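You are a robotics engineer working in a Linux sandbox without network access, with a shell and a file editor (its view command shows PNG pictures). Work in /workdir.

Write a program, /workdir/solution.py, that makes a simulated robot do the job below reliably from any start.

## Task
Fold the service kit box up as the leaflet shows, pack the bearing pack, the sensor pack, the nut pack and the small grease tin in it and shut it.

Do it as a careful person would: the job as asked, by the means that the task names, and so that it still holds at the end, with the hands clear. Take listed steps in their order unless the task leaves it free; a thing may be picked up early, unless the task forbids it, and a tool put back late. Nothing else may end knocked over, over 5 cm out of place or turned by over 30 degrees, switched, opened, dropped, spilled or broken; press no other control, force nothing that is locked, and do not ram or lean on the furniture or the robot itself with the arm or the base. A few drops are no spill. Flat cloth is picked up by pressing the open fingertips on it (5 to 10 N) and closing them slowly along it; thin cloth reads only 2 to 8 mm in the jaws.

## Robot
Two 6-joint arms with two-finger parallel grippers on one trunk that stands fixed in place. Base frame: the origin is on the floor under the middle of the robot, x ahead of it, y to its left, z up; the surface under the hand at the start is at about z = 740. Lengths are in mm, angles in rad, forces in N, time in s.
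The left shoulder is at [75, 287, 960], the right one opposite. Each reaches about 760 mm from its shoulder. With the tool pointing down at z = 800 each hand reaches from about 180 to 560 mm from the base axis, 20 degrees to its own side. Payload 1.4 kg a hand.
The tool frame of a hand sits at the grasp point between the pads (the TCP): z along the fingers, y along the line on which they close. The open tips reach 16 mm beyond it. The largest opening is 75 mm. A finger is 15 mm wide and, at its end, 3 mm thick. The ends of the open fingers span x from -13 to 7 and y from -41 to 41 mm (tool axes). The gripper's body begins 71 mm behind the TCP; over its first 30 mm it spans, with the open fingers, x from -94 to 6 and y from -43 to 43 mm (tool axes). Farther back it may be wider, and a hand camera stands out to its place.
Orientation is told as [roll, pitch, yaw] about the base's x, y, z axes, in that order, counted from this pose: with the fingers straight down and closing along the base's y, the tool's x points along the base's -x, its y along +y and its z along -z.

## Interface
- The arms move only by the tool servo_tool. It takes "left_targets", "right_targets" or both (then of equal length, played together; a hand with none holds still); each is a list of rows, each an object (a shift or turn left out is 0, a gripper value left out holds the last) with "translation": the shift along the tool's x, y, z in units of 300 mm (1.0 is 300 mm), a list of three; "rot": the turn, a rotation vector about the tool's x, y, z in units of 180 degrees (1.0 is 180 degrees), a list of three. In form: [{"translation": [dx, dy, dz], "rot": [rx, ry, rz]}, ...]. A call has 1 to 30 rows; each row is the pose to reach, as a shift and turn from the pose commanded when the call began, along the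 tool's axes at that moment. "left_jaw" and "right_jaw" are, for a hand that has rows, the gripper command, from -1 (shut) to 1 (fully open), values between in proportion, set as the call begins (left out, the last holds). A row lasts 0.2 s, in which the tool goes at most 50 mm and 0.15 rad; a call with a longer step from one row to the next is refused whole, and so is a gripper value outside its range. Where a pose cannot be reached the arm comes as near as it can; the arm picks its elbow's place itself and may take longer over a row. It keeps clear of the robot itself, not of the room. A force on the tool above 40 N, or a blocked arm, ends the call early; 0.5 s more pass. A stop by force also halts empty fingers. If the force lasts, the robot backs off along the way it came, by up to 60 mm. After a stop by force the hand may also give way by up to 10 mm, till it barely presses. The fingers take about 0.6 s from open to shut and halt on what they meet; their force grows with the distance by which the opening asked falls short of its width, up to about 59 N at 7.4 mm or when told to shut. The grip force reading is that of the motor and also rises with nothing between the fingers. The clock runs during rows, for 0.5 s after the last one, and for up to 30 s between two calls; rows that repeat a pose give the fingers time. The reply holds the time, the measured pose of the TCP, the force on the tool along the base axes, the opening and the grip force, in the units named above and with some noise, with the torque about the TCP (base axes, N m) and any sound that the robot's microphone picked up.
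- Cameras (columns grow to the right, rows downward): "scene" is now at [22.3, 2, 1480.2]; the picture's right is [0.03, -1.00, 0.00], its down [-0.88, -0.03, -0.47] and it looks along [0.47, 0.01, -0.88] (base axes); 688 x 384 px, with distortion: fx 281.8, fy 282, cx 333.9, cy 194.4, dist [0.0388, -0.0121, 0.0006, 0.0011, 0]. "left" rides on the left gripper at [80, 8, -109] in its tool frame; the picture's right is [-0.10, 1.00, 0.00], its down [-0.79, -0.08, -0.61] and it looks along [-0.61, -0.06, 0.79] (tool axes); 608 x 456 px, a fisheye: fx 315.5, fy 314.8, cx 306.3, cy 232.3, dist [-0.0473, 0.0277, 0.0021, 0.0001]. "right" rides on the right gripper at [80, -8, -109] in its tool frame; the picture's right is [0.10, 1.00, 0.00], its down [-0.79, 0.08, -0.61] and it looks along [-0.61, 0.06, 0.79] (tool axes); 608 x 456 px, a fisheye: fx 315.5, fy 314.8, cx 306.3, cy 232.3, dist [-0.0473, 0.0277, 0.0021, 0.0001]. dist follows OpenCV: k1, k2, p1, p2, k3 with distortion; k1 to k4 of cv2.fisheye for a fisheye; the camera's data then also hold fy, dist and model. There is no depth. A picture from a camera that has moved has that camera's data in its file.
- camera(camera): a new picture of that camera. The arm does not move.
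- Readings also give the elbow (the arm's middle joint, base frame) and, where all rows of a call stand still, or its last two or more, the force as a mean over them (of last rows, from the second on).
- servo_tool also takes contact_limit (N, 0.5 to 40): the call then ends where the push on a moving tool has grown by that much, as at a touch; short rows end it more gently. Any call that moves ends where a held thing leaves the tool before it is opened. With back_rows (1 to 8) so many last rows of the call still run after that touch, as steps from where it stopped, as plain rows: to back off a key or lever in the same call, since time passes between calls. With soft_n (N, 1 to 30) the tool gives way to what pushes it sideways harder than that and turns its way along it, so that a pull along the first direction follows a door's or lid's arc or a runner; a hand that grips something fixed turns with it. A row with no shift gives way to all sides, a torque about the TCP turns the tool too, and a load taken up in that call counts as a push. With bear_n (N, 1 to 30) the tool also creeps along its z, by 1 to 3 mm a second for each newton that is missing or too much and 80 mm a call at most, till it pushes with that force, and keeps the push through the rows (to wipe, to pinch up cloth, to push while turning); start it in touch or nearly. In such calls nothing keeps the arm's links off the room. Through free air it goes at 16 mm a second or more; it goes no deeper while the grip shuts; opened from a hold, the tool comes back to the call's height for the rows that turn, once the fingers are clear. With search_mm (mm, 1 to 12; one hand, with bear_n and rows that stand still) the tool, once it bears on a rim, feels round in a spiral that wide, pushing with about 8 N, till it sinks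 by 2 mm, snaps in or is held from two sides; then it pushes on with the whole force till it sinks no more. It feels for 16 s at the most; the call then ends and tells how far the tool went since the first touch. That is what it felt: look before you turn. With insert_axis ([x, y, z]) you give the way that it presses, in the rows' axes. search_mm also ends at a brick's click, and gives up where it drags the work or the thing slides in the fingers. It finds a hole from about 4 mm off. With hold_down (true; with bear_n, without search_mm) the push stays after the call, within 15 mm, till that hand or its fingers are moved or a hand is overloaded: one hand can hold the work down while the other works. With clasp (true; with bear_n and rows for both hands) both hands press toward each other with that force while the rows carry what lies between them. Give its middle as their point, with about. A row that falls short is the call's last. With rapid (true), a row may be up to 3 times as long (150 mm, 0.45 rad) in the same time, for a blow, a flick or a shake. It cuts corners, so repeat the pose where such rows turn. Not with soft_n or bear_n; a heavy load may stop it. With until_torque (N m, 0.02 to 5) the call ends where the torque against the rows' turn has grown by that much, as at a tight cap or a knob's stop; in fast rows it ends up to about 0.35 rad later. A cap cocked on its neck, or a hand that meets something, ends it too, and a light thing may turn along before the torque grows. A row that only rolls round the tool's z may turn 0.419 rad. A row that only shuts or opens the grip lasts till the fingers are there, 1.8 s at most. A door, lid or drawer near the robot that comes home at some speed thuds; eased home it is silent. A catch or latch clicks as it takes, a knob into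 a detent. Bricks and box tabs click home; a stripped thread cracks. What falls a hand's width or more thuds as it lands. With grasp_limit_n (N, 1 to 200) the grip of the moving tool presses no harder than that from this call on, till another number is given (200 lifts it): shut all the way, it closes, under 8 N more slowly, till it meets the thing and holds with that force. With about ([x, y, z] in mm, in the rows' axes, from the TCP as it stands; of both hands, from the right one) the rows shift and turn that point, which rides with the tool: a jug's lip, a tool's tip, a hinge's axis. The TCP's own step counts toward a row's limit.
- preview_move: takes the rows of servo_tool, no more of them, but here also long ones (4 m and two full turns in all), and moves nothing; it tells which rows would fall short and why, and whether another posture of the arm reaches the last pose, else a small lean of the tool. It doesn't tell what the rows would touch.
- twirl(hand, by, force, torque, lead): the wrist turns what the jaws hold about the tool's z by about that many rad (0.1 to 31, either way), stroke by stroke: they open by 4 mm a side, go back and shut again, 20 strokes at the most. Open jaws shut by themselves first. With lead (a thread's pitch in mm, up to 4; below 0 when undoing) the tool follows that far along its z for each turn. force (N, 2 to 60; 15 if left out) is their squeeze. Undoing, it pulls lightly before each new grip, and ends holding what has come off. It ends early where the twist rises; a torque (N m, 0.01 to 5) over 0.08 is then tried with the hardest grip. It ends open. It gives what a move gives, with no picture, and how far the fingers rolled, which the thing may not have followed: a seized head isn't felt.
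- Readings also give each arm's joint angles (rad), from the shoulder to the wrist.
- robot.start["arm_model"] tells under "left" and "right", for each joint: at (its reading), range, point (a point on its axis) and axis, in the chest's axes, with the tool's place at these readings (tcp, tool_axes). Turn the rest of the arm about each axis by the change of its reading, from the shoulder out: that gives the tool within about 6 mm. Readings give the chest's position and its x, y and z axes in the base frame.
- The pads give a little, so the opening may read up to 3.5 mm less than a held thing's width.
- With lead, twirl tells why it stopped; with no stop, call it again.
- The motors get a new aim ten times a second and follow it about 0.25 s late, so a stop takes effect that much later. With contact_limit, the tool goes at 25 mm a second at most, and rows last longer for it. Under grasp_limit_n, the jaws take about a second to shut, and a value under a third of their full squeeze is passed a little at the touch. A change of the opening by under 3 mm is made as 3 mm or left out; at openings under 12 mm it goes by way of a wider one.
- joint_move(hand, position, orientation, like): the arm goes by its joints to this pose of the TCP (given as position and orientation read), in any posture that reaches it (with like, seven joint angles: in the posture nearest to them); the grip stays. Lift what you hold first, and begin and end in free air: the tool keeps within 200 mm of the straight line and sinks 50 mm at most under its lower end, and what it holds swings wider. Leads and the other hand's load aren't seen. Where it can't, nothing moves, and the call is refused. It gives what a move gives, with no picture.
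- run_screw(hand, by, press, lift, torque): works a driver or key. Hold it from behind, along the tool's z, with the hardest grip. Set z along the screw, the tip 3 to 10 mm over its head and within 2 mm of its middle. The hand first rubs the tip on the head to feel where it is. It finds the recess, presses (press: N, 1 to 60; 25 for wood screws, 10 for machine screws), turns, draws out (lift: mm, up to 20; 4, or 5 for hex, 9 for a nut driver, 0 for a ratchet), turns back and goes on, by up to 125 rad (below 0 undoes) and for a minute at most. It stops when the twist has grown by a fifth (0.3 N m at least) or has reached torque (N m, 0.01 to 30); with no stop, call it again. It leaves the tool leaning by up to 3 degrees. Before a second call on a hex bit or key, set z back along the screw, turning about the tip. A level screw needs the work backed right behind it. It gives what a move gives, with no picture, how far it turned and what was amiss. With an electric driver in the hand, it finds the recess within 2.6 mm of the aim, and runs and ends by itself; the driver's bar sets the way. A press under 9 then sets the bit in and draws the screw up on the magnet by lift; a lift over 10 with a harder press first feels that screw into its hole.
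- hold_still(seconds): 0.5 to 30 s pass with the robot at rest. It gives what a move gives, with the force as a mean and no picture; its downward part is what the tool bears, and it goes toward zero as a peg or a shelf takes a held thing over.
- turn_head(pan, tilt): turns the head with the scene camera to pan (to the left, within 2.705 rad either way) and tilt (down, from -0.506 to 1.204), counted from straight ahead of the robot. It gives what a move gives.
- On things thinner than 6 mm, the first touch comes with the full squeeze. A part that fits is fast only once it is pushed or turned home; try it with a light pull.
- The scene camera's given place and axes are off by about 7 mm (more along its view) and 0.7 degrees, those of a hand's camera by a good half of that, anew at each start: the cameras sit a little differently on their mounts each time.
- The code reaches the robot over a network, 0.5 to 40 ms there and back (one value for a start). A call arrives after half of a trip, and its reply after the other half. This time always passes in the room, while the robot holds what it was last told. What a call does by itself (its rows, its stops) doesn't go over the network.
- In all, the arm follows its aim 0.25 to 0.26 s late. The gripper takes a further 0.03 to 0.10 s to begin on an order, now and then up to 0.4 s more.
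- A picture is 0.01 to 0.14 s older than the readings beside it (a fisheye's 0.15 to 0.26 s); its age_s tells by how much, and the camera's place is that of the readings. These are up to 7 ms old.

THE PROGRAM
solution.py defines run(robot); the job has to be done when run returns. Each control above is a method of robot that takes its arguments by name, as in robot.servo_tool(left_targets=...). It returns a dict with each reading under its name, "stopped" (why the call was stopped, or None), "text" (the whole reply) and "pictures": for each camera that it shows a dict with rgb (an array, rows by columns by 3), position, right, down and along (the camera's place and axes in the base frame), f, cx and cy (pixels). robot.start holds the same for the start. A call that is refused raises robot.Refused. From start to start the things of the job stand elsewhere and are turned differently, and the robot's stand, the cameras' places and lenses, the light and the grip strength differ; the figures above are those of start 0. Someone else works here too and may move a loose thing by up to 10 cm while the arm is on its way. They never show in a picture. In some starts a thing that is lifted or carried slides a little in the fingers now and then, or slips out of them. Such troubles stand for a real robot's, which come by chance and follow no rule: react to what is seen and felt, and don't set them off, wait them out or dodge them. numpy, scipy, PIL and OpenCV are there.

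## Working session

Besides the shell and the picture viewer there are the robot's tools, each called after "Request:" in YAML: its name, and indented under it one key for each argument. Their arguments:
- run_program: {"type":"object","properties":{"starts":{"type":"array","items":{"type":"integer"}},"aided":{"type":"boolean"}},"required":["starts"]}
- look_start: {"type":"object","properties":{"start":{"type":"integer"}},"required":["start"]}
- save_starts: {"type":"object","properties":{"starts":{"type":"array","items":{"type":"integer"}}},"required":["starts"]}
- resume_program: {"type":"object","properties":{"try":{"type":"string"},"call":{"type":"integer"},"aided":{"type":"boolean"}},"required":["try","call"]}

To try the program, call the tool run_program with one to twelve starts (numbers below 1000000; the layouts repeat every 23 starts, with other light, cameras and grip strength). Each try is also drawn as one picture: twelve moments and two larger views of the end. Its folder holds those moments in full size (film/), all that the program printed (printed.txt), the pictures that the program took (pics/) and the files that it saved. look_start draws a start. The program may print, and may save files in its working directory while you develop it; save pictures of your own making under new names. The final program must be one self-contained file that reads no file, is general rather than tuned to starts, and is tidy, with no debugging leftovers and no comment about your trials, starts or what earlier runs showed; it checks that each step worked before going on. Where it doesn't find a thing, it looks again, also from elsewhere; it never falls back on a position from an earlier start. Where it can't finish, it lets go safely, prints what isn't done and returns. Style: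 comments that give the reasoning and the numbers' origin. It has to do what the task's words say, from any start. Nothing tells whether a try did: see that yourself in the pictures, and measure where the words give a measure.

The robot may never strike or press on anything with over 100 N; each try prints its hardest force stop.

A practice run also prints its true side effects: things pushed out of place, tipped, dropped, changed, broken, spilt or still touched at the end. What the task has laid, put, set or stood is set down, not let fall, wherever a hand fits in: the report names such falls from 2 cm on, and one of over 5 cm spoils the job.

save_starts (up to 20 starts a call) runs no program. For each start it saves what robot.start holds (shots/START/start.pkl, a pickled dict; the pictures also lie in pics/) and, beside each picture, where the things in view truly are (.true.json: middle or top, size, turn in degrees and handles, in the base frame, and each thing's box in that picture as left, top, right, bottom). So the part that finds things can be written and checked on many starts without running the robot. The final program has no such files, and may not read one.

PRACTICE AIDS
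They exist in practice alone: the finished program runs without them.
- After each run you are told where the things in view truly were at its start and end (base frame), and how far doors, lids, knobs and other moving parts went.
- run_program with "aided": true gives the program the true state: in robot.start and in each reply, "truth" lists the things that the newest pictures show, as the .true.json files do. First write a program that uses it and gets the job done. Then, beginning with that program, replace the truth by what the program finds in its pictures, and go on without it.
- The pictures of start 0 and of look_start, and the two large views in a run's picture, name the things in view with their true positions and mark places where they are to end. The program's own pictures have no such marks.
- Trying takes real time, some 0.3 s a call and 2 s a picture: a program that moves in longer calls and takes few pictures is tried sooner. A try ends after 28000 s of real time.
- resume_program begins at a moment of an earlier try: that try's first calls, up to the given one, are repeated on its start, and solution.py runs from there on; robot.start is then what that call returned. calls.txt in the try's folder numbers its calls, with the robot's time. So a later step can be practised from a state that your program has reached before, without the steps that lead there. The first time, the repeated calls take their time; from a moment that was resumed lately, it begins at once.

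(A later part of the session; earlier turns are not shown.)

Request:
run_program:
  starts: [23,24,25,26,27,28,29,30,31,32,33,34]
  aided: true

```text
start 23: the program ran to its end; ended at 1881 s after 780 calls; force stops 0; side effects: none; picture: runs/083_start23/film.png
truly, at the start (base frame, mm): service kit box middle [415.0, 151.0, 741.0], turned 14.0 degrees; bearing pack middle [307.0, -151.0, 749.0], turned -67.0 degrees; service kit box inside top [415.0, 153.0, 743.0], turned 14.0 degrees; sensor pack middle [399.0, -339.0, 749.0], turned 152.0 degrees; nut pack middle [581.0, -71.0, 749.0], turned 156.0 degrees; small grease tin middle [476.0, -195.0, 749.0], turned 170.0 degrees; service kit box left side middle [302.0, 122.0, 741.0], turned to 0.0 degrees (shut 90.0, open 0.0); service kit box left front ear middle [328.0, 22.0, 741.0], turned to -0.0 degrees (shut 90.0, open 0.0); service kit box front wall middle [441.0, 52.0, 741.0], turned to -0.0 degrees (shut 90.0, open 0.0); service kit box wall top middle [448.0, 24.0, 741.0], turned to -0.0 degrees (shut 90.0, open 0.0); service kit box left back ear middle [277.0, 220.0, 741.0], turned to 0.0 degrees (shut 90.0, open 0.0); service kit box inner wall middle [455.0, -4.0, 741.0], turned to -0.0 degrees (shut 90.0, open 0.0); service kit box back wall middle [390.0, 250.0, 741.0], turned to -0.0 degrees (shut 90.0, open 0.0); service kit box right side middle [529.0, 180.0, 741.0], turned to 0.0 degrees (shut 90.0, open 0.0); service kit box right front ear middle [554.0, 81.0, 741.0], turned to -0.0 degrees (shut 90.0, open 0.0); service kit box left lid wing middle [262.0, 320.0, 741.0], turned to 0.0 degrees (shut 90.0, open 0.0)
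truly, at the end (base frame, mm): service kit box middle [391.0, 22.0, 741.0], turned 10.0 degrees; bearing pack middle [349.0, 46.0, 752.0], turned 101.0 degrees; service kit box inside top [391.0, 23.0, 743.0], turned 10.0 degrees; sensor pack middle [360.0, -6.0, 752.0], turned 100.0 degrees; nut pack middle [426.0, 61.0, 752.0], turned 99.0 degrees; small grease tin middle [435.0, 6.0, 752.0], turned -54.0 degrees; service kit box left side middle [300.0, 6.0, 767.0], turned to 88.6 degrees (shut 90.0, open 0.0); service kit box left back ear middle [316.0, 85.0, 768.0], turned to 86.8 degrees (shut 90.0, open 0.0); service kit box left front ear middle [342.0, -61.0, 768.0], turned to 89.6 degrees (shut 90.0, open 0.0); service kit box wall top middle [404.0, -51.0, 793.0], turned to 79.1 degrees (shut 90.0, open 0.0); service kit box inner wall middle [403.0, -47.0, 769.0], turned to 100.0 degrees (shut 90.0, open 0.0); service kit box front wall middle [404.0, -54.0, 767.0], turned to 89.5 degrees (shut 90.0, open 0.0); service kit box back wall middle [374.0, 122.0, 743.0], turned to 4.0 degrees (shut 90.0, open 0.0); service kit box left lid wing middle [277.0, 179.0, 807.0], turned to 92.8 degrees (shut 90.0, open 0.0); service kit box right back ear middle [441.0, 106.0, 768.0], turned to 87.1 degrees (shut 90.0, open 0.0); service kit box right side middle [482.0, 37.0, 767.0], turned to 88.7 degrees (shut 90.0, open 0.0)
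truly, parts that move: service kit box left side turns from 90 (shut) to 0 (open) degrees: 0 at the start, 0 to 142 on the way, 88.6 at the end; service kit box left front ear turns from 90 (shut) to 0 (open) degrees: -0 at the start, -12.2 to 149.2 on the way, 89.6 at the end; service kit box front wall turns from 90 (shut) to 0 (open) degrees: -0 at the start, -1.3 to 91.5 on the way, 89.5 at the end; service kit box wall top turns from 90 (shut) to 0 (open) degrees: -0 at the start, -0.2 to 80.9 on the way, 79.1 at the end; service kit box left back ear turns from 90 (shut) to 0 (open) degrees: 0 at the start, -12.5 to 149.4 on the way, 86.8 at the end; service kit box inner wall turns from 90 (shut) to 0 (open) degrees: -0 at the start, -0 to 121.1 on the way, 100 at the end; service kit box back wall turns from 90 (shut) to 0 (open) degrees: -0 at the start, -1.1 to 8.1 on the way, 4 at the end; service kit box right side turns from 90 (shut) to 0 (open) degrees: 0 at the start, 0 to 137.9 on the way, 88.7 at the end
FAILED Defeat('the placing for the sweep of the back has not worked') 
end call 780 1880s real 2921s cpu 558s

start 24: the program ran to its end; ended at 1444 s after 645 calls; force stops 0; side effects: none; picture: runs/083_start24/film.png
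truly, at the start (base frame, mm): service kit box middle [389.0, 69.0, 741.0], turned -3.0 degrees; bearing pack middle [422.0, -259.0, 749.0], turned 171.0 degrees; service kit box inside top [389.0, 71.0, 743.0], turned -3.0 degrees; sensor pack middle [522.0, -142.0, 749.0], turned 13.0 degrees; nut pack middle [259.0, -225.0, 749.0], turned 166.0 degrees; small grease tin middle [281.0, -153.0, 749.0], turned -7.0 degrees; service kit box left side middle [272.0, 75.0, 741.0], turned to 0.0 degrees (shut 90.0, open 0.0); service kit box left front ear middle [267.0, -28.0, 741.0], turned to -0.0 degrees (shut 90.0, open 0.0); service kit box left back ear middle [277.0, 176.0, 741.0], turned to 0.0 degrees (shut 90.0, open 0.0); service kit box front wall middle [384.0, -33.0, 741.0], turned to -0.0 degrees (shut 90.0, open 0.0); service kit box wall top middle [383.0, -62.0, 741.0], turned to -0.0 degrees (shut 90.0, open 0.0); service kit box back wall middle [394.0, 171.0, 741.0], turned to -0.0 degrees (shut 90.0, open 0.0); service kit box inner wall middle [382.0, -90.0, 741.0], turned to -0.0 degrees (shut 90.0, open 0.0); service kit box left lid wing middle [292.0, 276.0, 741.0], turned to 0.0 degrees (shut 90.0, open 0.0); service kit box right side middle [506.0, 64.0, 741.0], turned to 0.0 degrees (shut 90.0, open 0.0); service kit box right front ear middle [501.0, -39.0, 741.0], turned to -0.0 degrees (shut 90.0, open 0.0)
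truly, at the end (base frame, mm): service kit box middle [370.0, -34.0, 741.0], turned -10.0 degrees; service kit box inside top [370.0, -32.0, 743.0], turned -10.0 degrees; service kit box wall top middle [357.0, -106.0, 793.0], turned to 78.1 degrees (shut 90.0, open 0.0); service kit box front wall middle [357.0, -110.0, 767.0], turned to 89.6 degrees (shut 90.0, open 0.0); service kit box inner wall middle [358.0, -103.0, 769.0], turned to 100.9 degrees (shut 90.0, open 0.0); service kit box lid flap middle [359.0, -98.0, 771.0], turned to 87.1 degrees (shut 90.0, open 0.0); service kit box left front ear middle [296.0, -96.0, 767.0], turned to 89.6 degrees (shut 90.0, open 0.0)
truly, parts that move: service kit box left side turns from 90 (shut) to 0 (open) degrees: 0 at the start, 0 to 137.8 on the way, 90.1 at the end; service kit box left front ear turns from 90 (shut) to 0 (open) degrees: -0 at the start, -4.6 to 149.8 on the way, 89.6 at the end; service kit box left back ear turns from 90 (shut) to 0 (open) degrees: 0 at the start, -4.7 to 149.7 on the way, 89.5 at the end; service kit box front wall turns from 90 (shut) to 0 (open) degrees: -0 at the start, -0.2 to 91.6 on the way, 89.6 at the end; service kit box wall top turns from 90 (shut) to 0 (open) degrees: -0 at the start, -0.4 to 79.7 on the way, 78.1 at the end; service kit box back wall turns from 90 (shut) to 0 (open) degrees: -0 at the start, -1.3 to 90.5 on the way, 87.6 at the end; service kit box inner wall turns from 90 (shut) to 0 (open) degrees: -0 at the start, -0 to 124.1 on the way, 100.9 at the end; service kit box left lid wing turns from 90 (shut) to 0 (open) degrees: 0 at the start, 0 to 157.5 on the way, 93.3 at the end
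DONE
end call 645 1444s real 1636s cpu 168s

start 25: the program ran to its end; ended at 1922 s after 900 calls; force stops 0; side effects: kit box lid is still touched; picture: runs/083_start25/film.png
truly, at the start (base frame, mm): service kit box middle [472.0, 182.0, 741.0], turned -32.0 degrees; bearing pack middle [637.0, -164.0, 749.0], turned -4.0 degrees; service kit box inside top [473.0, 183.0, 743.0], turned -32.0 degrees; sensor pack middle [464.0, -260.0, 749.0], turned 78.0 degrees; nut pack middle [406.0, -94.0, 749.0], turned 171.0 degrees; small grease tin middle [497.0, -92.0, 749.0], turned 0.0 degrees; service kit box left front ear middle [318.0, 156.0, 741.0], turned to -0.0 degrees (shut 90.0, open 0.0); service kit box left side middle [372.0, 243.0, 741.0], turned to 0.0 degrees (shut 90.0, open 0.0); service kit box front wall middle [418.0, 94.0, 741.0], turned to -0.0 degrees (shut 90.0, open 0.0); service kit box wall top middle [403.0, 70.0, 741.0], turned to -0.0 degrees (shut 90.0, open 0.0); service kit box inner wall middle [388.0, 46.0, 741.0], turned to -0.0 degrees (shut 90.0, open 0.0); service kit box left back ear middle [425.0, 330.0, 741.0], turned to 0.0 degrees (shut 90.0, open 0.0); service kit box back wall middle [525.0, 269.0, 741.0], turned to -0.0 degrees (shut 90.0, open 0.0); service kit box right front ear middle [518.0, 33.0, 741.0], turned to -0.0 degrees (shut 90.0, open 0.0); service kit box right side middle [572.0, 120.0, 741.0], turned to 0.0 degrees (shut 90.0, open 0.0); service kit box left lid wing middle [487.0, 410.0, 741.0], turned to 0.0 degrees (shut 90.0, open 0.0)
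truly, at the end (base frame, mm): service kit box middle [399.0, -40.0, 741.0], turned -10.0 degrees; bearing pack middle [350.0, -55.0, 752.0], turned -100.0 degrees; service kit box inside top [399.0, -38.0, 743.0], turned -10.0 degrees; sensor pack middle [441.0, -13.0, 752.0], turned 80.0 degrees; nut pack middle [364.0, 0.0, 752.0], turned 80.0 degrees; small grease tin middle [432.0, -68.0, 752.0], turned 163.0 degrees; service kit box lid middle [408.0, 10.0, 857.0], turned to 29.2 degrees (shut 90.0, open 0.0); service kit box back wall middle [413.0, 38.0, 767.0], turned to 85.6 degrees (shut 90.0, open 0.0); service kit box left back ear middle [350.0, 44.0, 767.0], turned to 89.4 degrees (shut 90.0, open 0.0); service kit box wall top middle [386.0, -112.0, 793.0], turned to 80.1 degrees (shut 90.0, open 0.0); service kit box right back ear middle [474.0, 22.0, 768.0], turned to 89.4 degrees (shut 90.0, open 0.0); service kit box left lid wing middle [319.0, 6.0, 852.0], turned to 91.9 degrees (shut 90.0, open 0.0); service kit box front wall middle [386.0, -115.0, 767.0], turned to 89.5 degrees (shut 90.0, open 0.0); service kit box inner wall middle [387.0, -108.0, 769.0], turned to 99.0 degrees (shut 90.0, open 0.0); service kit box right lid wing middle [495.0, -24.0, 852.0], turned to 74.9 degrees (shut 90.0, open 0.0); service kit box lid flap middle [399.0, -40.0, 921.0], turned to 67.9 degrees (shut 90.0, open 0.0)
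truly, parts that move: service kit box left front ear turns from 90 (shut) to 0 (open) degrees: -0 at the start, -32 to 149.8 on the way, 90.1 at the end; service kit box left side turns from 90 (shut) to 0 (open) degrees: 0 at the start, 0 to 147.7 on the way, 89.2 at the end; service kit box front wall turns from 90 (shut) to 0 (open) degrees: -0 at the start, -0.2 to 90.6 on the way, 89.5 at the end; service kit box wall top turns from 90 (shut) to 0 (open) degrees: -0 at the start, -0 to 82.3 on the way, 80.1 at the end; service kit box inner wall turns from 90 (shut) to 0 (open) degrees: -0 at the start, -0 to 121.6 on the way, 99 at the end; service kit box left back ear turns from 90 (shut) to 0 (open) degrees: 0 at the start, -31.9 to 149.6 on the way, 89.4 at the end; service kit box back wall turns from 90 (shut) to 0 (open) degrees: -0 at the start, -2.1 to 91.1 on the way, 85.6 at the end; service kit box right front ear turns from 90 (shut) to 0 (open) degrees: -0 at the start, -11.9 to 149.3 on the way, 89.6 at the end
FAILED Defeat('the shut of the lid has not worked') 
end call 900 1921s real 2382s cpu 276s

start 26: the program ran to its end; ended at 2084 s after 829 calls; force stops 0; side effects: none; picture: runs/083_start26/film.png
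truly, at the start (base frame, mm): service kit box middle [486.0, 263.0, 741.0], turned -24.0 degrees; bearing pack middle [651.0, -109.0, 749.0], turned 101.0 degrees; service kit box inside top [486.0, 265.0, 743.0], turned -24.0 degrees; sensor pack middle [559.0, -204.0, 749.0], turned 7.0 degrees; nut pack middle [579.0, -5.0, 749.0], turned 26.0 degrees; small grease tin middle [674.0, 45.0, 749.0], turned 93.0 degrees; service kit box left front ear middle [337.0, 218.0, 741.0], turned to -0.0 degrees (shut 90.0, open 0.0); service kit box left side middle [379.0, 311.0, 741.0], turned to 0.0 degrees (shut 90.0, open 0.0); service kit box front wall middle [444.0, 170.0, 741.0], turned to -0.0 degrees (shut 90.0, open 0.0); service kit box wall top middle [432.0, 144.0, 741.0], turned to -0.0 degrees (shut 90.0, open 0.0); service kit box inner wall middle [420.0, 118.0, 741.0], turned to -0.0 degrees (shut 90.0, open 0.0); service kit box left back ear middle [421.0, 404.0, 741.0], turned to 0.0 degrees (shut 90.0, open 0.0); service kit box right front ear middle [550.0, 122.0, 741.0], turned to -0.0 degrees (shut 90.0, open 0.0); service kit box back wall middle [528.0, 357.0, 741.0], turned to -0.0 degrees (shut 90.0, open 0.0); service kit box right side middle [593.0, 215.0, 741.0], turned to 0.0 degrees (shut 90.0, open 0.0); service kit box right back ear middle [634.0, 308.0, 741.0], turned to 0.0 degrees (shut 90.0, open 0.0)
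truly, at the end (base frame, mm): service kit box middle [477.0, 52.0, 742.0], turned 10.0 degrees; bearing pack middle [651.0, -109.0, 749.0], turned 101.0 degrees; service kit box inside top [477.0, 54.0, 743.0], turned 10.0 degrees; sensor pack middle [540.0, -258.0, 749.0], turned 0.0 degrees; nut pack middle [478.0, -227.0, 749.0], turned 10.0 degrees; small grease tin middle [409.0, -219.0, 749.0], turned 86.0 degrees; service kit box wall top middle [490.0, -20.0, 793.0], turned to 79.0 degrees (shut 90.0, open 0.0); service kit box inner wall middle [490.0, -16.0, 769.0], turned to 100.0 degrees (shut 90.0, open 0.0); service kit box front wall middle [491.0, -23.0, 767.0], turned to 89.6 degrees (shut 90.0, open 0.0); service kit box right side middle [568.0, 69.0, 767.0], turned to 88.7 degrees (shut 90.0, open 0.0); service kit box lid flap middle [434.0, 296.0, 851.0], turned to 22.1 degrees (shut 90.0, open 0.0); service kit box left side middle [388.0, 36.0, 767.0], turned to 90.9 degrees (shut 90.0, open 0.0); service kit box right back ear middle [527.0, 144.0, 768.0], turned to 72.9 degrees (shut 90.0, open 0.0); service kit box left back ear middle [403.0, 114.0, 767.0], turned to 88.0 degrees (shut 90.0, open 0.0); service kit box back wall middle [459.0, 153.0, 742.0], turned to -0.2 degrees (shut 90.0, open 0.0); service kit box left lid wing middle [362.0, 207.0, 804.0], turned to 91.7 degrees (shut 90.0, open 0.0)
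truly, parts that move: service kit box left front ear turns from 90 (shut) to 0 (open) degrees: -0 at the start, -19.6 to 149.5 on the way, 89.6 at the end; service kit box left side turns from 90 (shut) to 0 (open) degrees: 0 at the start, 0 to 145 on the way, 90.9 at the end; service kit box front wall turns from 90 (shut) to 0 (open) degrees: -0 at the start, -0.2 to 90.6 on the way, 89.6 at the end; service kit box wall top turns from 90 (shut) to 0 (open) degrees: -0 at the start, -0.3 to 80.9 on the way, 79 at the end; service kit box inner wall turns from 90 (shut) to 0 (open) degrees: -0 at the start, -0 to 122 on the way, 100 at the end; service kit box left back ear turns from 90 (shut) to 0 (open) degrees: 0 at the start, -19.9 to 149.7 on the way, 88 at the end; service kit box right front ear turns from 90 (shut) to 0 (open) degrees: -0 at the start, -2.9 to 141.3 on the way, 89.6 at the end; service kit box back wall turns from 90 (shut) to 0 (open) degrees: -0 at the start, -3 to 6.3 on the way, -0.2 at the end
FAILED Defeat('the arms have no way to do the sweep of the back') 
end call 829 2084s real 4483s cpu 1139s

start 27: the program ran to its end; ended at 316 s after 120 calls; force stops 1, the hardest at 40 N; side effects: none; picture: runs/083_start27/film.png
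truly, at the start (base frame, mm): service kit box middle [428.0, 188.0, 741.0], turned 13.0 degrees; bearing pack middle [408.0, -57.0, 749.0], turned 118.0 degrees; service kit box inside top [428.0, 190.0, 743.0], turned 13.0 degrees; sensor pack middle [380.0, -208.0, 749.0], turned -178.0 degrees; nut pack middle [541.0, -155.0, 749.0], turned -47.0 degrees; small grease tin middle [259.0, 4.0, 749.0], turned -108.0 degrees; service kit box left side middle [314.0, 162.0, 741.0], turned to 0.0 degrees (shut 90.0, open 0.0); service kit box left front ear middle [337.0, 62.0, 741.0], turned to -0.0 degrees (shut 90.0, open 0.0); service kit box inner wall middle [463.0, 32.0, 741.0], turned to -0.0 degrees (shut 90.0, open 0.0); service kit box left back ear middle [292.0, 261.0, 741.0], turned to 0.0 degrees (shut 90.0, open 0.0); service kit box wall top middle [457.0, 60.0, 741.0], turned to -0.0 degrees (shut 90.0, open 0.0); service kit box front wall middle [451.0, 88.0, 741.0], turned to -0.0 degrees (shut 90.0, open 0.0); service kit box back wall middle [406.0, 288.0, 741.0], turned to -0.0 degrees (shut 90.0, open 0.0); service kit box left lid wing middle [280.0, 362.0, 741.0], turned to 0.0 degrees (shut 90.0, open 0.0); service kit box right front ear middle [565.0, 114.0, 741.0], turned to -0.0 degrees (shut 90.0, open 0.0); service kit box right side middle [543.0, 214.0, 741.0], turned to 0.0 degrees (shut 90.0, open 0.0)
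truly, at the end (base frame, mm): service kit box middle [357.0, 177.0, 742.0], turned 9.0 degrees; bearing pack middle [408.0, -57.0, 749.0], turned 118.0 degrees; service kit box inside top [357.0, 178.0, 743.0], turned 9.0 degrees; sensor pack middle [380.0, -208.0, 749.0], turned -178.0 degrees; nut pack middle [541.0, -155.0, 749.0], turned -47.0 degrees; small grease tin middle [257.0, 1.0, 749.0], turned -106.0 degrees; service kit box right side middle [473.0, 196.0, 743.0], turned to 4.4 degrees (shut 90.0, open 0.0); service kit box right back ear middle [456.0, 296.0, 744.0], turned to 1.1 degrees (shut 90.0, open 0.0); service kit box right front ear middle [489.0, 95.0, 744.0], turned to 0.2 degrees (shut 90.0, open 0.0); service kit box back wall middle [341.0, 278.0, 742.0], turned to 0.0 degrees (shut 90.0, open 0.0); service kit box front wall middle [374.0, 76.0, 742.0], turned to 0.0 degrees (shut 90.0, open 0.0); service kit box wall top middle [379.0, 47.0, 742.0], turned to -0.0 degrees (shut 90.0, open 0.0); service kit box inner wall middle [383.0, 19.0, 742.0], turned to -0.0 degrees (shut 90.0, open 0.0); service kit box left side middle [242.0, 158.0, 742.0], turned to 0.0 degrees (shut 90.0, open 0.0); service kit box right lid wing middle [429.0, 394.0, 742.0], turned to 0.3 degrees (shut 90.0, open 0.0); service kit box lid middle [325.0, 373.0, 741.0], turned to -0.0 degrees (shut 90.0, open 0.0)
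truly, parts that move: service kit box left side turns from 90 (shut) to 0 (open) degrees: 0 at the start, 0 to 0 on the way, 0 at the end; service kit box left front ear turns from 90 (shut) to 0 (open) degrees: -0 at the start, -0 to -0 on the way, -0 at the end; service kit box inner wall turns from 90 (shut) to 0 (open) degrees: -0 at the start, -0 to -0 on the way, -0 at the end; service kit box left back ear turns from 90 (shut) to 0 (open) degrees: 0 at the start, 0 to 0 on the way, 0 at the end; service kit box wall top turns from 90 (shut) to 0 (open) degrees: -0 at the start, -0 to -0 on the way, -0 at the end; service kit box front wall turns from 90 (shut) to 0 (open) degrees: -0 at the start, -0 to 0.4 on the way, 0 at the end; service kit box back wall turns from 90 (shut) to 0 (open) degrees: -0 at the start, -0 to 0.3 on the way, 0 at the end; service kit box left lid wing turns from 90 (shut) to 0 (open) degrees: 0 at the start, 0 to 0 on the way, 0 at the end
FAILED Defeat('the pinch of the side+ has not worked') 
end call 120 315s real 303s cpu 19s

start 28: the program ran to its end; ended at 1421 s after 660 calls; force stops 0; side effects: none; picture: runs/083_start28/film.png
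truly, at the start (base frame, mm): service kit box middle [427.0, 171.0, 741.0], turned -10.0 degrees; bearing pack middle [500.0, -257.0, 749.0], turned 83.0 degrees; service kit box inside top [428.0, 173.0, 743.0], turned -10.0 degrees; sensor pack middle [410.0, -100.0, 749.0], turned 93.0 degrees; nut pack middle [575.0, -89.0, 749.0], turned -108.0 degrees; small grease tin middle [340.0, -281.0, 749.0], turned 38.0 degrees; service kit box left front ear middle [294.0, 91.0, 741.0], turned to -0.0 degrees (shut 90.0, open 0.0); service kit box left side middle [312.0, 192.0, 741.0], turned to 0.0 degrees (shut 90.0, open 0.0); service kit box front wall middle [409.0, 71.0, 741.0], turned to -0.0 degrees (shut 90.0, open 0.0); service kit box wall top middle [404.0, 42.0, 741.0], turned to -0.0 degrees (shut 90.0, open 0.0); service kit box inner wall middle [399.0, 14.0, 741.0], turned to -0.0 degrees (shut 90.0, open 0.0); service kit box left back ear middle [330.0, 292.0, 741.0], turned to 0.0 degrees (shut 90.0, open 0.0); service kit box back wall middle [445.0, 272.0, 741.0], turned to -0.0 degrees (shut 90.0, open 0.0); service kit box right front ear middle [524.0, 50.0, 741.0], turned to -0.0 degrees (shut 90.0, open 0.0); service kit box right side middle [543.0, 151.0, 741.0], turned to 0.0 degrees (shut 90.0, open 0.0); service kit box left lid wing middle [358.0, 389.0, 741.0], turned to 0.0 degrees (shut 90.0, open 0.0)
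truly, at the end (base frame, mm): service kit box middle [410.0, 27.0, 741.0], turned 19.0 degrees; bearing pack middle [379.0, -7.0, 752.0], turned 109.0 degrees; service kit box inside top [410.0, 28.0, 743.0], turned 19.0 degrees; service kit box back wall middle [384.0, 100.0, 767.0], turned to 87.3 degrees (shut 90.0, open 0.0)
truly, parts that move: service kit box left front ear turns from 90 (shut) to 0 (open) degrees: -0 at the start, -28 to 149.4 on the way, 89.6 at the end; service kit box left side turns from 90 (shut) to 0 (open) degrees: 0 at the start, 0 to 146.8 on the way, 89.2 at the end; service kit box front wall turns from 90 (shut) to 0 (open) degrees: -0 at the start, -0.1 to 90.6 on the way, 89.6 at the end; service kit box wall top turns from 90 (shut) to 0 (open) degrees: -0 at the start, -0 to 79.9 on the way, 78.4 at the end; service kit box inner wall turns from 90 (shut) to 0 (open) degrees: -0 at the start, -0 to 122.3 on the way, 100.6 at the end; service kit box left back ear turns from 90 (shut) to 0 (open) degrees: 0 at the start, -27.9 to 149.8 on the way, 89.4 at the end; service kit box back wall turns from 90 (shut) to 0 (open) degrees: -0 at the start, -2.6 to 90.5 on the way, 87.3 at the end; service kit box right front ear turns from 90 (shut) to 0 (open) degrees: -0 at the start, -5.6 to 141.2 on the way, 89.6 at the end
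DONE
end call 660 1421s real 1524s cpu 105s

start 29: the program ran to its end; ended at 1514 s after 674 calls; force stops 0; side effects: none; picture: runs/083_start29/film.png
truly, at the start (base frame, mm): service kit box middle [352.0, 119.0, 741.0], turned -23.0 degrees; bearing pack middle [320.0, -295.0, 749.0], turned -26.0 degrees; service kit box inside top [353.0, 120.0, 743.0], turned -23.0 degrees; sensor pack middle [506.0, -277.0, 749.0], turned -168.0 degrees; nut pack middle [530.0, -92.0, 749.0], turned 151.0 degrees; small grease tin middle [407.0, -209.0, 749.0], turned -59.0 degrees; service kit box front wall middle [312.0, 24.0, 741.0], turned to -0.0 degrees (shut 90.0, open 0.0); service kit box left front ear middle [204.0, 70.0, 741.0], turned to -0.0 degrees (shut 90.0, open 0.0); service kit box wall top middle [301.0, -2.0, 741.0], turned to -0.0 degrees (shut 90.0, open 0.0); service kit box inner wall middle [289.0, -28.0, 741.0], turned to -0.0 degrees (shut 90.0, open 0.0); service kit box left side middle [244.0, 165.0, 741.0], turned to 0.0 degrees (shut 90.0, open 0.0); service kit box right front ear middle [419.0, -22.0, 741.0], turned to -0.0 degrees (shut 90.0, open 0.0); service kit box right side middle [460.0, 73.0, 741.0], turned to 0.0 degrees (shut 90.0, open 0.0); service kit box back wall middle [392.0, 213.0, 741.0], turned to -0.0 degrees (shut 90.0, open 0.0); service kit box left back ear middle [284.0, 258.0, 741.0], turned to 0.0 degrees (shut 90.0, open 0.0); service kit box right back ear middle [500.0, 166.0, 741.0], turned to 0.0 degrees (shut 90.0, open 0.0)
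truly, at the end (base frame, mm): service kit box middle [402.0, 81.0, 741.0], turned 0.0 degrees; bearing pack middle [358.0, 85.0, 752.0], turned -77.0 degrees; service kit box inside top [402.0, 83.0, 743.0], turned 0.0 degrees; sensor pack middle [365.0, 47.0, 752.0], turned 103.0 degrees; nut pack middle [444.0, 89.0, 752.0], turned 69.0 degrees; small grease tin middle [435.0, 48.0, 752.0], turned 40.0 degrees; service kit box back wall middle [402.0, 160.0, 767.0], turned to 84.8 degrees (shut 90.0, open 0.0); service kit box lid middle [402.0, 97.0, 822.0], turned to 70.3 degrees (shut 90.0, open 0.0); service kit box left back ear middle [339.0, 154.0, 768.0], turned to 89.4 degrees (shut 90.0, open 0.0); service kit box left lid wing middle [316.0, 86.0, 806.0], turned to 92.2 degrees (shut 90.0, open 0.0); service kit box lid flap middle [403.0, 13.0, 844.0], turned to 50.3 degrees (shut 90.0, open 0.0); service kit box right side middle [494.0, 81.0, 767.0], turned to 88.8 degrees (shut 90.0, open 0.0); service kit box left side middle [310.0, 81.0, 767.0], turned to 88.9 degrees (shut 90.0, open 0.0); service kit box wall top middle [403.0, 7.0, 793.0], turned to 81.6 degrees (shut 90.0, open 0.0); service kit box front wall middle [403.0, 4.0, 767.0], turned to 89.5 degrees (shut 90.0, open 0.0); leaflet middle [716.0, 224.0, 873.0], turned -90.0 degrees
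truly, parts that move: service kit box front wall turns from 90 (shut) to 0 (open) degrees: -0 at the start, -1 to 91.2 on the way, 89.5 at the end; service kit box left front ear turns from 90 (shut) to 0 (open) degrees: -0 at the start, -10.8 to 149.8 on the way, 89.6 at the end; service kit box wall top turns from 90 (shut) to 0 (open) degrees: -0 at the start, -0 to 83.4 on the way, 81.6 at the end; service kit box inner wall turns from 90 (shut) to 0 (open) degrees: -0 at the start, -0 to 121.6 on the way, 97.5 at the end; service kit box left side turns from 90 (shut) to 0 (open) degrees: 0 at the start, 0 to 141.3 on the way, 88.9 at the end; service kit box right front ear turns from 90 (shut) to 0 (open) degrees: -0 at the start, -11 to 141.7 on the way, 89.6 at the end; service kit box right side turns from 90 (shut) to 0 (open) degrees: 0 at the start, 0 to 139.9 on the way, 88.8 at the end; service kit box back wall turns from 90 (shut) to 0 (open) degrees: -0 at the start, -0.9 to 90.7 on the way, 84.8 at the end
FAILED Defeat('the arms have no way to do the bend of the flap') 
end call 674 1513s real 2258s cpu 388s

start 30: the program ran to its end; ended at 1263 s after 465 calls; force stops 0; side effects: none; picture: runs/083_start30/film.png
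truly, at the start (base frame, mm): service kit box middle [470.0, 299.0, 741.0], turned 151.0 degrees; bearing pack middle [414.0, -43.0, 749.0], turned 100.0 degrees; service kit box inside top [470.0, 298.0, 743.0], turned 151.0 degrees; sensor pack middle [543.0, -199.0, 749.0], turned 92.0 degrees; nut pack middle [719.0, -43.0, 749.0], turned -148.0 degrees; small grease tin middle [559.0, -50.0, 749.0], turned 99.0 degrees; service kit box right lid wing middle [278.0, 175.0, 741.0], turned to 0.0 degrees (shut 90.0, open 0.0); service kit box right back ear middle [319.0, 268.0, 741.0], turned to 0.0 degrees (shut 90.0, open 0.0); service kit box lid middle [373.0, 126.0, 741.0], turned to -0.0 degrees (shut 90.0, open 0.0); service kit box back wall middle [420.0, 210.0, 741.0], turned to -0.0 degrees (shut 90.0, open 0.0); service kit box lid flap middle [327.0, 45.0, 741.0], turned to 0.0 degrees (shut 90.0, open 0.0); service kit box right side middle [368.0, 357.0, 741.0], turned to 0.0 degrees (shut 90.0, open 0.0); service kit box left lid wing middle [464.0, 71.0, 741.0], turned to 0.0 degrees (shut 90.0, open 0.0); service kit box left back ear middle [522.0, 153.0, 741.0], turned to 0.0 degrees (shut 90.0, open 0.0); service kit box left side middle [573.0, 242.0, 741.0], turned to -0.0 degrees (shut 90.0, open 0.0); service kit box right front ear middle [419.0, 446.0, 741.0], turned to -0.0 degrees (shut 90.0, open 0.0)
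truly, at the end (base frame, mm): service kit box middle [396.0, -6.0, 741.0], turned 0.0 degrees; bearing pack middle [410.0, -219.0, 749.0], turned -179.0 degrees; service kit box inside top [396.0, -4.0, 743.0], turned 0.0 degrees; sensor pack middle [543.0, -199.0, 749.0], turned 92.0 degrees; nut pack middle [719.0, -43.0, 749.0], turned -148.0 degrees; small grease tin middle [633.0, -89.0, 749.0], turned 94.0 degrees; service kit box left side middle [305.0, -7.0, 767.0], turned to 90.4 degrees (shut 90.0, open 0.0); service kit box left back ear middle [333.0, 70.0, 767.0], turned to 82.6 degrees (shut 90.0, open 0.0); service kit box wall top middle [397.0, -80.0, 793.0], turned to 78.5 degrees (shut 90.0, open 0.0); service kit box lid flap middle [394.0, 226.0, 867.0], turned to 22.4 degrees (shut 90.0, open 0.0); service kit box left front ear middle [335.0, -80.0, 767.0], turned to 89.6 degrees (shut 90.0, open 0.0); service kit box inner wall middle [397.0, -76.0, 769.0], turned to 100.5 degrees (shut 90.0, open 0.0); service kit box front wall middle [397.0, -83.0, 767.0], turned to 89.6 degrees (shut 90.0, open 0.0); service kit box back wall middle [395.0, 96.0, 742.0], turned to 1.0 degrees (shut 90.0, open 0.0); service kit box right back ear middle [459.0, 69.0, 768.0], turned to 87.4 degrees (shut 90.0, open 0.0); service kit box right front ear middle [459.0, -79.0, 768.0], turned to 89.6 degrees (shut 90.0, open 0.0)
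truly, parts that move: service kit box right lid wing turns from 90 (shut) to 0 (open) degrees: 0 at the start, 0 to 155.2 on the way, 88 at the end; service kit box right back ear turns from 90 (shut) to 0 (open) degrees: 0 at the start, -39.7 to 149.6 on the way, 87.4 at the end; service kit box lid turns from 90 (shut) to 0 (open) degrees: -0 at the start, -0.4 to 89.8 on the way, 46 at the end; service kit box back wall turns from 90 (shut) to 0 (open) degrees: -0 at the start, -3.7 to 15.9 on the way, 1 at the end; service kit box lid flap turns from 90 (shut) to 0 (open) degrees: 0 at the start, 0 to 42.4 on the way, 22.4 at the end; service kit box right side turns from 90 (shut) to 0 (open) degrees: 0 at the start, 0 to 151.3 on the way, 88.8 at the end; service kit box left lid wing turns from 90 (shut) to 0 (open) degrees: 0 at the start, 0 to 158.8 on the way, 95 at the end; service kit box left back ear turns from 90 (shut) to 0 (open) degrees: 0 at the start, -3.4 to 141.6 on the way, 82.6 at the end
FAILED Defeat('the arms have no way to do the sweep of the back') 
end call 465 1262s real 3367s cpu 1010s

start 31: the simulator could not run this start; take another

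start 32: the simulator could not run this start; take another

start 33: the program ran to its end; ended at 1651 s after 789 calls; force stops 0; side effects: none; picture: runs/083_start33/film.png
truly, at the start (base frame, mm): service kit box middle [504.0, 282.0, 741.0], turned 2.0 degrees; bearing pack middle [522.0, -9.0, 749.0], turned 102.0 degrees; service kit box inside top [504.0, 284.0, 743.0], turned 2.0 degrees; sensor pack middle [513.0, -180.0, 749.0], turned 59.0 degrees; nut pack middle [393.0, -145.0, 749.0], turned -73.0 degrees; small grease tin middle [435.0, -71.0, 749.0], turned -180.0 degrees; service kit box left front ear middle [391.0, 176.0, 741.0], turned to -0.0 degrees (shut 90.0, open 0.0); service kit box left side middle [387.0, 278.0, 741.0], turned to 0.0 degrees (shut 90.0, open 0.0); service kit box front wall middle [508.0, 180.0, 741.0], turned to -0.0 degrees (shut 90.0, open 0.0); service kit box wall top middle [509.0, 151.0, 741.0], turned to -0.0 degrees (shut 90.0, open 0.0); service kit box inner wall middle [510.0, 123.0, 741.0], turned to -0.0 degrees (shut 90.0, open 0.0); service kit box left back ear middle [384.0, 380.0, 741.0], turned to 0.0 degrees (shut 90.0, open 0.0); service kit box back wall middle [501.0, 384.0, 741.0], turned to -0.0 degrees (shut 90.0, open 0.0); service kit box right front ear middle [625.0, 184.0, 741.0], turned to -0.0 degrees (shut 90.0, open 0.0); service kit box right side middle [621.0, 287.0, 741.0], turned to 0.0 degrees (shut 90.0, open 0.0); service kit box left lid wing middle [391.0, 481.0, 741.0], turned to 0.0 degrees (shut 90.0, open 0.0)
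truly, at the end (base frame, mm): service kit box inside top [443.0, -37.0, 743.0], turned -10.0 degrees; service kit box wall top middle [430.0, -111.0, 793.0], turned to 78.3 degrees (shut 90.0, open 0.0); service kit box front wall middle [430.0, -114.0, 767.0], turned to 89.6 degrees (shut 90.0, open 0.0); service kit box inner wall middle [431.0, -107.0, 769.0], turned to 100.7 degrees (shut 90.0, open 0.0)
truly, parts that move: service kit box left front ear turns from 90 (shut) to 0 (open) degrees: -0 at the start, -16.8 to 149.7 on the way, 89.6 at the end; service kit box left side turns from 90 (shut) to 0 (open) degrees: 0 at the start, 0 to 143.9 on the way, 89.5 at the end; service kit box front wall turns from 90 (shut) to 0 (open) degrees: -0 at the start, -0.8 to 91.3 on the way, 89.6 at the end; service kit box wall top turns from 90 (shut) to 0 (open) degrees: -0 at the start, -0.2 to 80 on the way, 78.3 at the end; service kit box inner wall turns from 90 (shut) to 0 (open) degrees: -0 at the start, -0 to 123.6 on the way, 100.7 at the end; service kit box left back ear turns from 90 (shut) to 0 (open) degrees: 0 at the start, -17.1 to 149.4 on the way, 89.6 at the end; service kit box back wall turns from 90 (shut) to 0 (open) degrees: -0 at the start, -1.3 to 90.5 on the way, 90 at the end; service kit box right front ear turns from 90 (shut) to 0 (open) degrees: -0 at the start, -3.4 to 140.4 on the way, 89.6 at the end
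DONE
end call 789 1651s real 1809s cpu 142s

start 34: the program ran to its end; ended at 2037 s after 840 calls; force stops 0; side effects: none; picture: runs/083_start34/film.png
truly, at the start (base frame, mm): service kit box middle [329.0, 133.0, 741.0], turned 5.0 degrees; bearing pack middle [429.0, -118.0, 749.0], turned -113.0 degrees; service kit box inside top [329.0, 134.0, 743.0], turned 5.0 degrees; sensor pack middle [558.0, -38.0, 749.0], turned 165.0 degrees; nut pack middle [518.0, -277.0, 749.0], turned -90.0 degrees; small grease tin middle [265.0, -197.0, 749.0], turned 132.0 degrees; service kit box front wall middle [338.0, 31.0, 741.0], turned to -0.0 degrees (shut 90.0, open 0.0); service kit box wall top middle [340.0, 2.0, 741.0], turned to -0.0 degrees (shut 90.0, open 0.0); service kit box left side middle [212.0, 123.0, 741.0], turned to -0.0 degrees (shut 90.0, open 0.0); service kit box inner wall middle [343.0, -26.0, 741.0], turned to -0.0 degrees (shut 90.0, open 0.0); service kit box left front ear middle [221.0, 20.0, 741.0], turned to -0.0 degrees (shut 90.0, open 0.0); service kit box right side middle [446.0, 143.0, 741.0], turned to 0.0 degrees (shut 90.0, open 0.0); service kit box right front ear middle [454.0, 41.0, 741.0], turned to -0.0 degrees (shut 90.0, open 0.0); service kit box back wall middle [320.0, 235.0, 741.0], turned to -0.0 degrees (shut 90.0, open 0.0); service kit box left back ear middle [204.0, 224.0, 741.0], turned to 0.0 degrees (shut 90.0, open 0.0); service kit box right back ear middle [437.0, 244.0, 741.0], turned to 0.0 degrees (shut 90.0, open 0.0)
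truly, at the end (base frame, mm): service kit box middle [367.0, 21.0, 741.0], turned -16.0 degrees; bearing pack middle [416.0, 41.0, 752.0], turned 74.0 degrees; service kit box inside top [367.0, 23.0, 743.0], turned -16.0 degrees; sensor pack middle [330.0, 9.0, 752.0], turned 74.0 degrees; nut pack middle [339.0, 60.0, 752.0], turned -105.0 degrees; small grease tin middle [400.0, -9.0, 752.0], turned 160.0 degrees; service kit box left side middle [278.0, 46.0, 767.0], turned to 88.6 degrees (shut 90.0, open 0.0); service kit box left front ear middle [286.0, -32.0, 768.0], turned to 89.6 degrees (shut 90.0, open 0.0); service kit box left back ear middle [326.0, 109.0, 768.0], turned to 89.3 degrees (shut 90.0, open 0.0); service kit box wall top middle [346.0, -50.0, 793.0], turned to 78.5 degrees (shut 90.0, open 0.0); service kit box inner wall middle [348.0, -46.0, 769.0], turned to 100.5 degrees (shut 90.0, open 0.0); service kit box front wall middle [346.0, -53.0, 767.0], turned to 89.6 degrees (shut 90.0, open 0.0); service kit box left lid wing middle [323.0, 181.0, 829.0], turned to 93.2 degrees (shut 90.0, open 0.0); service kit box back wall middle [395.0, 119.0, 747.0], turned to 13.5 degrees (shut 90.0, open 0.0); service kit box right back ear middle [448.0, 73.0, 768.0], turned to 90.8 degrees (shut 90.0, open 0.0); service kit box lid middle [410.0, 173.0, 818.0], turned to 50.2 degrees (shut 90.0, open 0.0)
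truly, parts that move: service kit box front wall turns from 90 (shut) to 0 (open) degrees: -0 at the start, -0.9 to 91.8 on the way, 89.6 at the end; service kit box wall top turns from 90 (shut) to 0 (open) degrees: -0 at the start, -0.3 to 80.5 on the way, 78.5 at the end; service kit box left side turns from 90 (shut) to 0 (open) degrees: -0 at the start, -0 to 140.2 on the way, 88.6 at the end; service kit box inner wall turns from 90 (shut) to 0 (open) degrees: -0 at the start, -0 to 121.4 on the way, 100.5 at the end; service kit box left front ear turns from 90 (shut) to 0 (open) degrees: -0 at the start, -8.5 to 149.2 on the way, 89.6 at the end; service kit box right side turns from 90 (shut) to 0 (open) degrees: 0 at the start, 0 to 137.7 on the way, 88.7 at the end; service kit box right front ear turns from 90 (shut) to 0 (open) degrees: -0 at the start, -4.5 to 142.2 on the way, 90.3 at the end; service kit box back wall turns from 90 (shut) to 0 (open) degrees: -0 at the start, -2.2 to 15.2 on the way, 13.5 at the end
FAILED Defeat('the placing for the bend of the flap has not worked') 
end call 840 2037s real 4548s cpu 1214s
```

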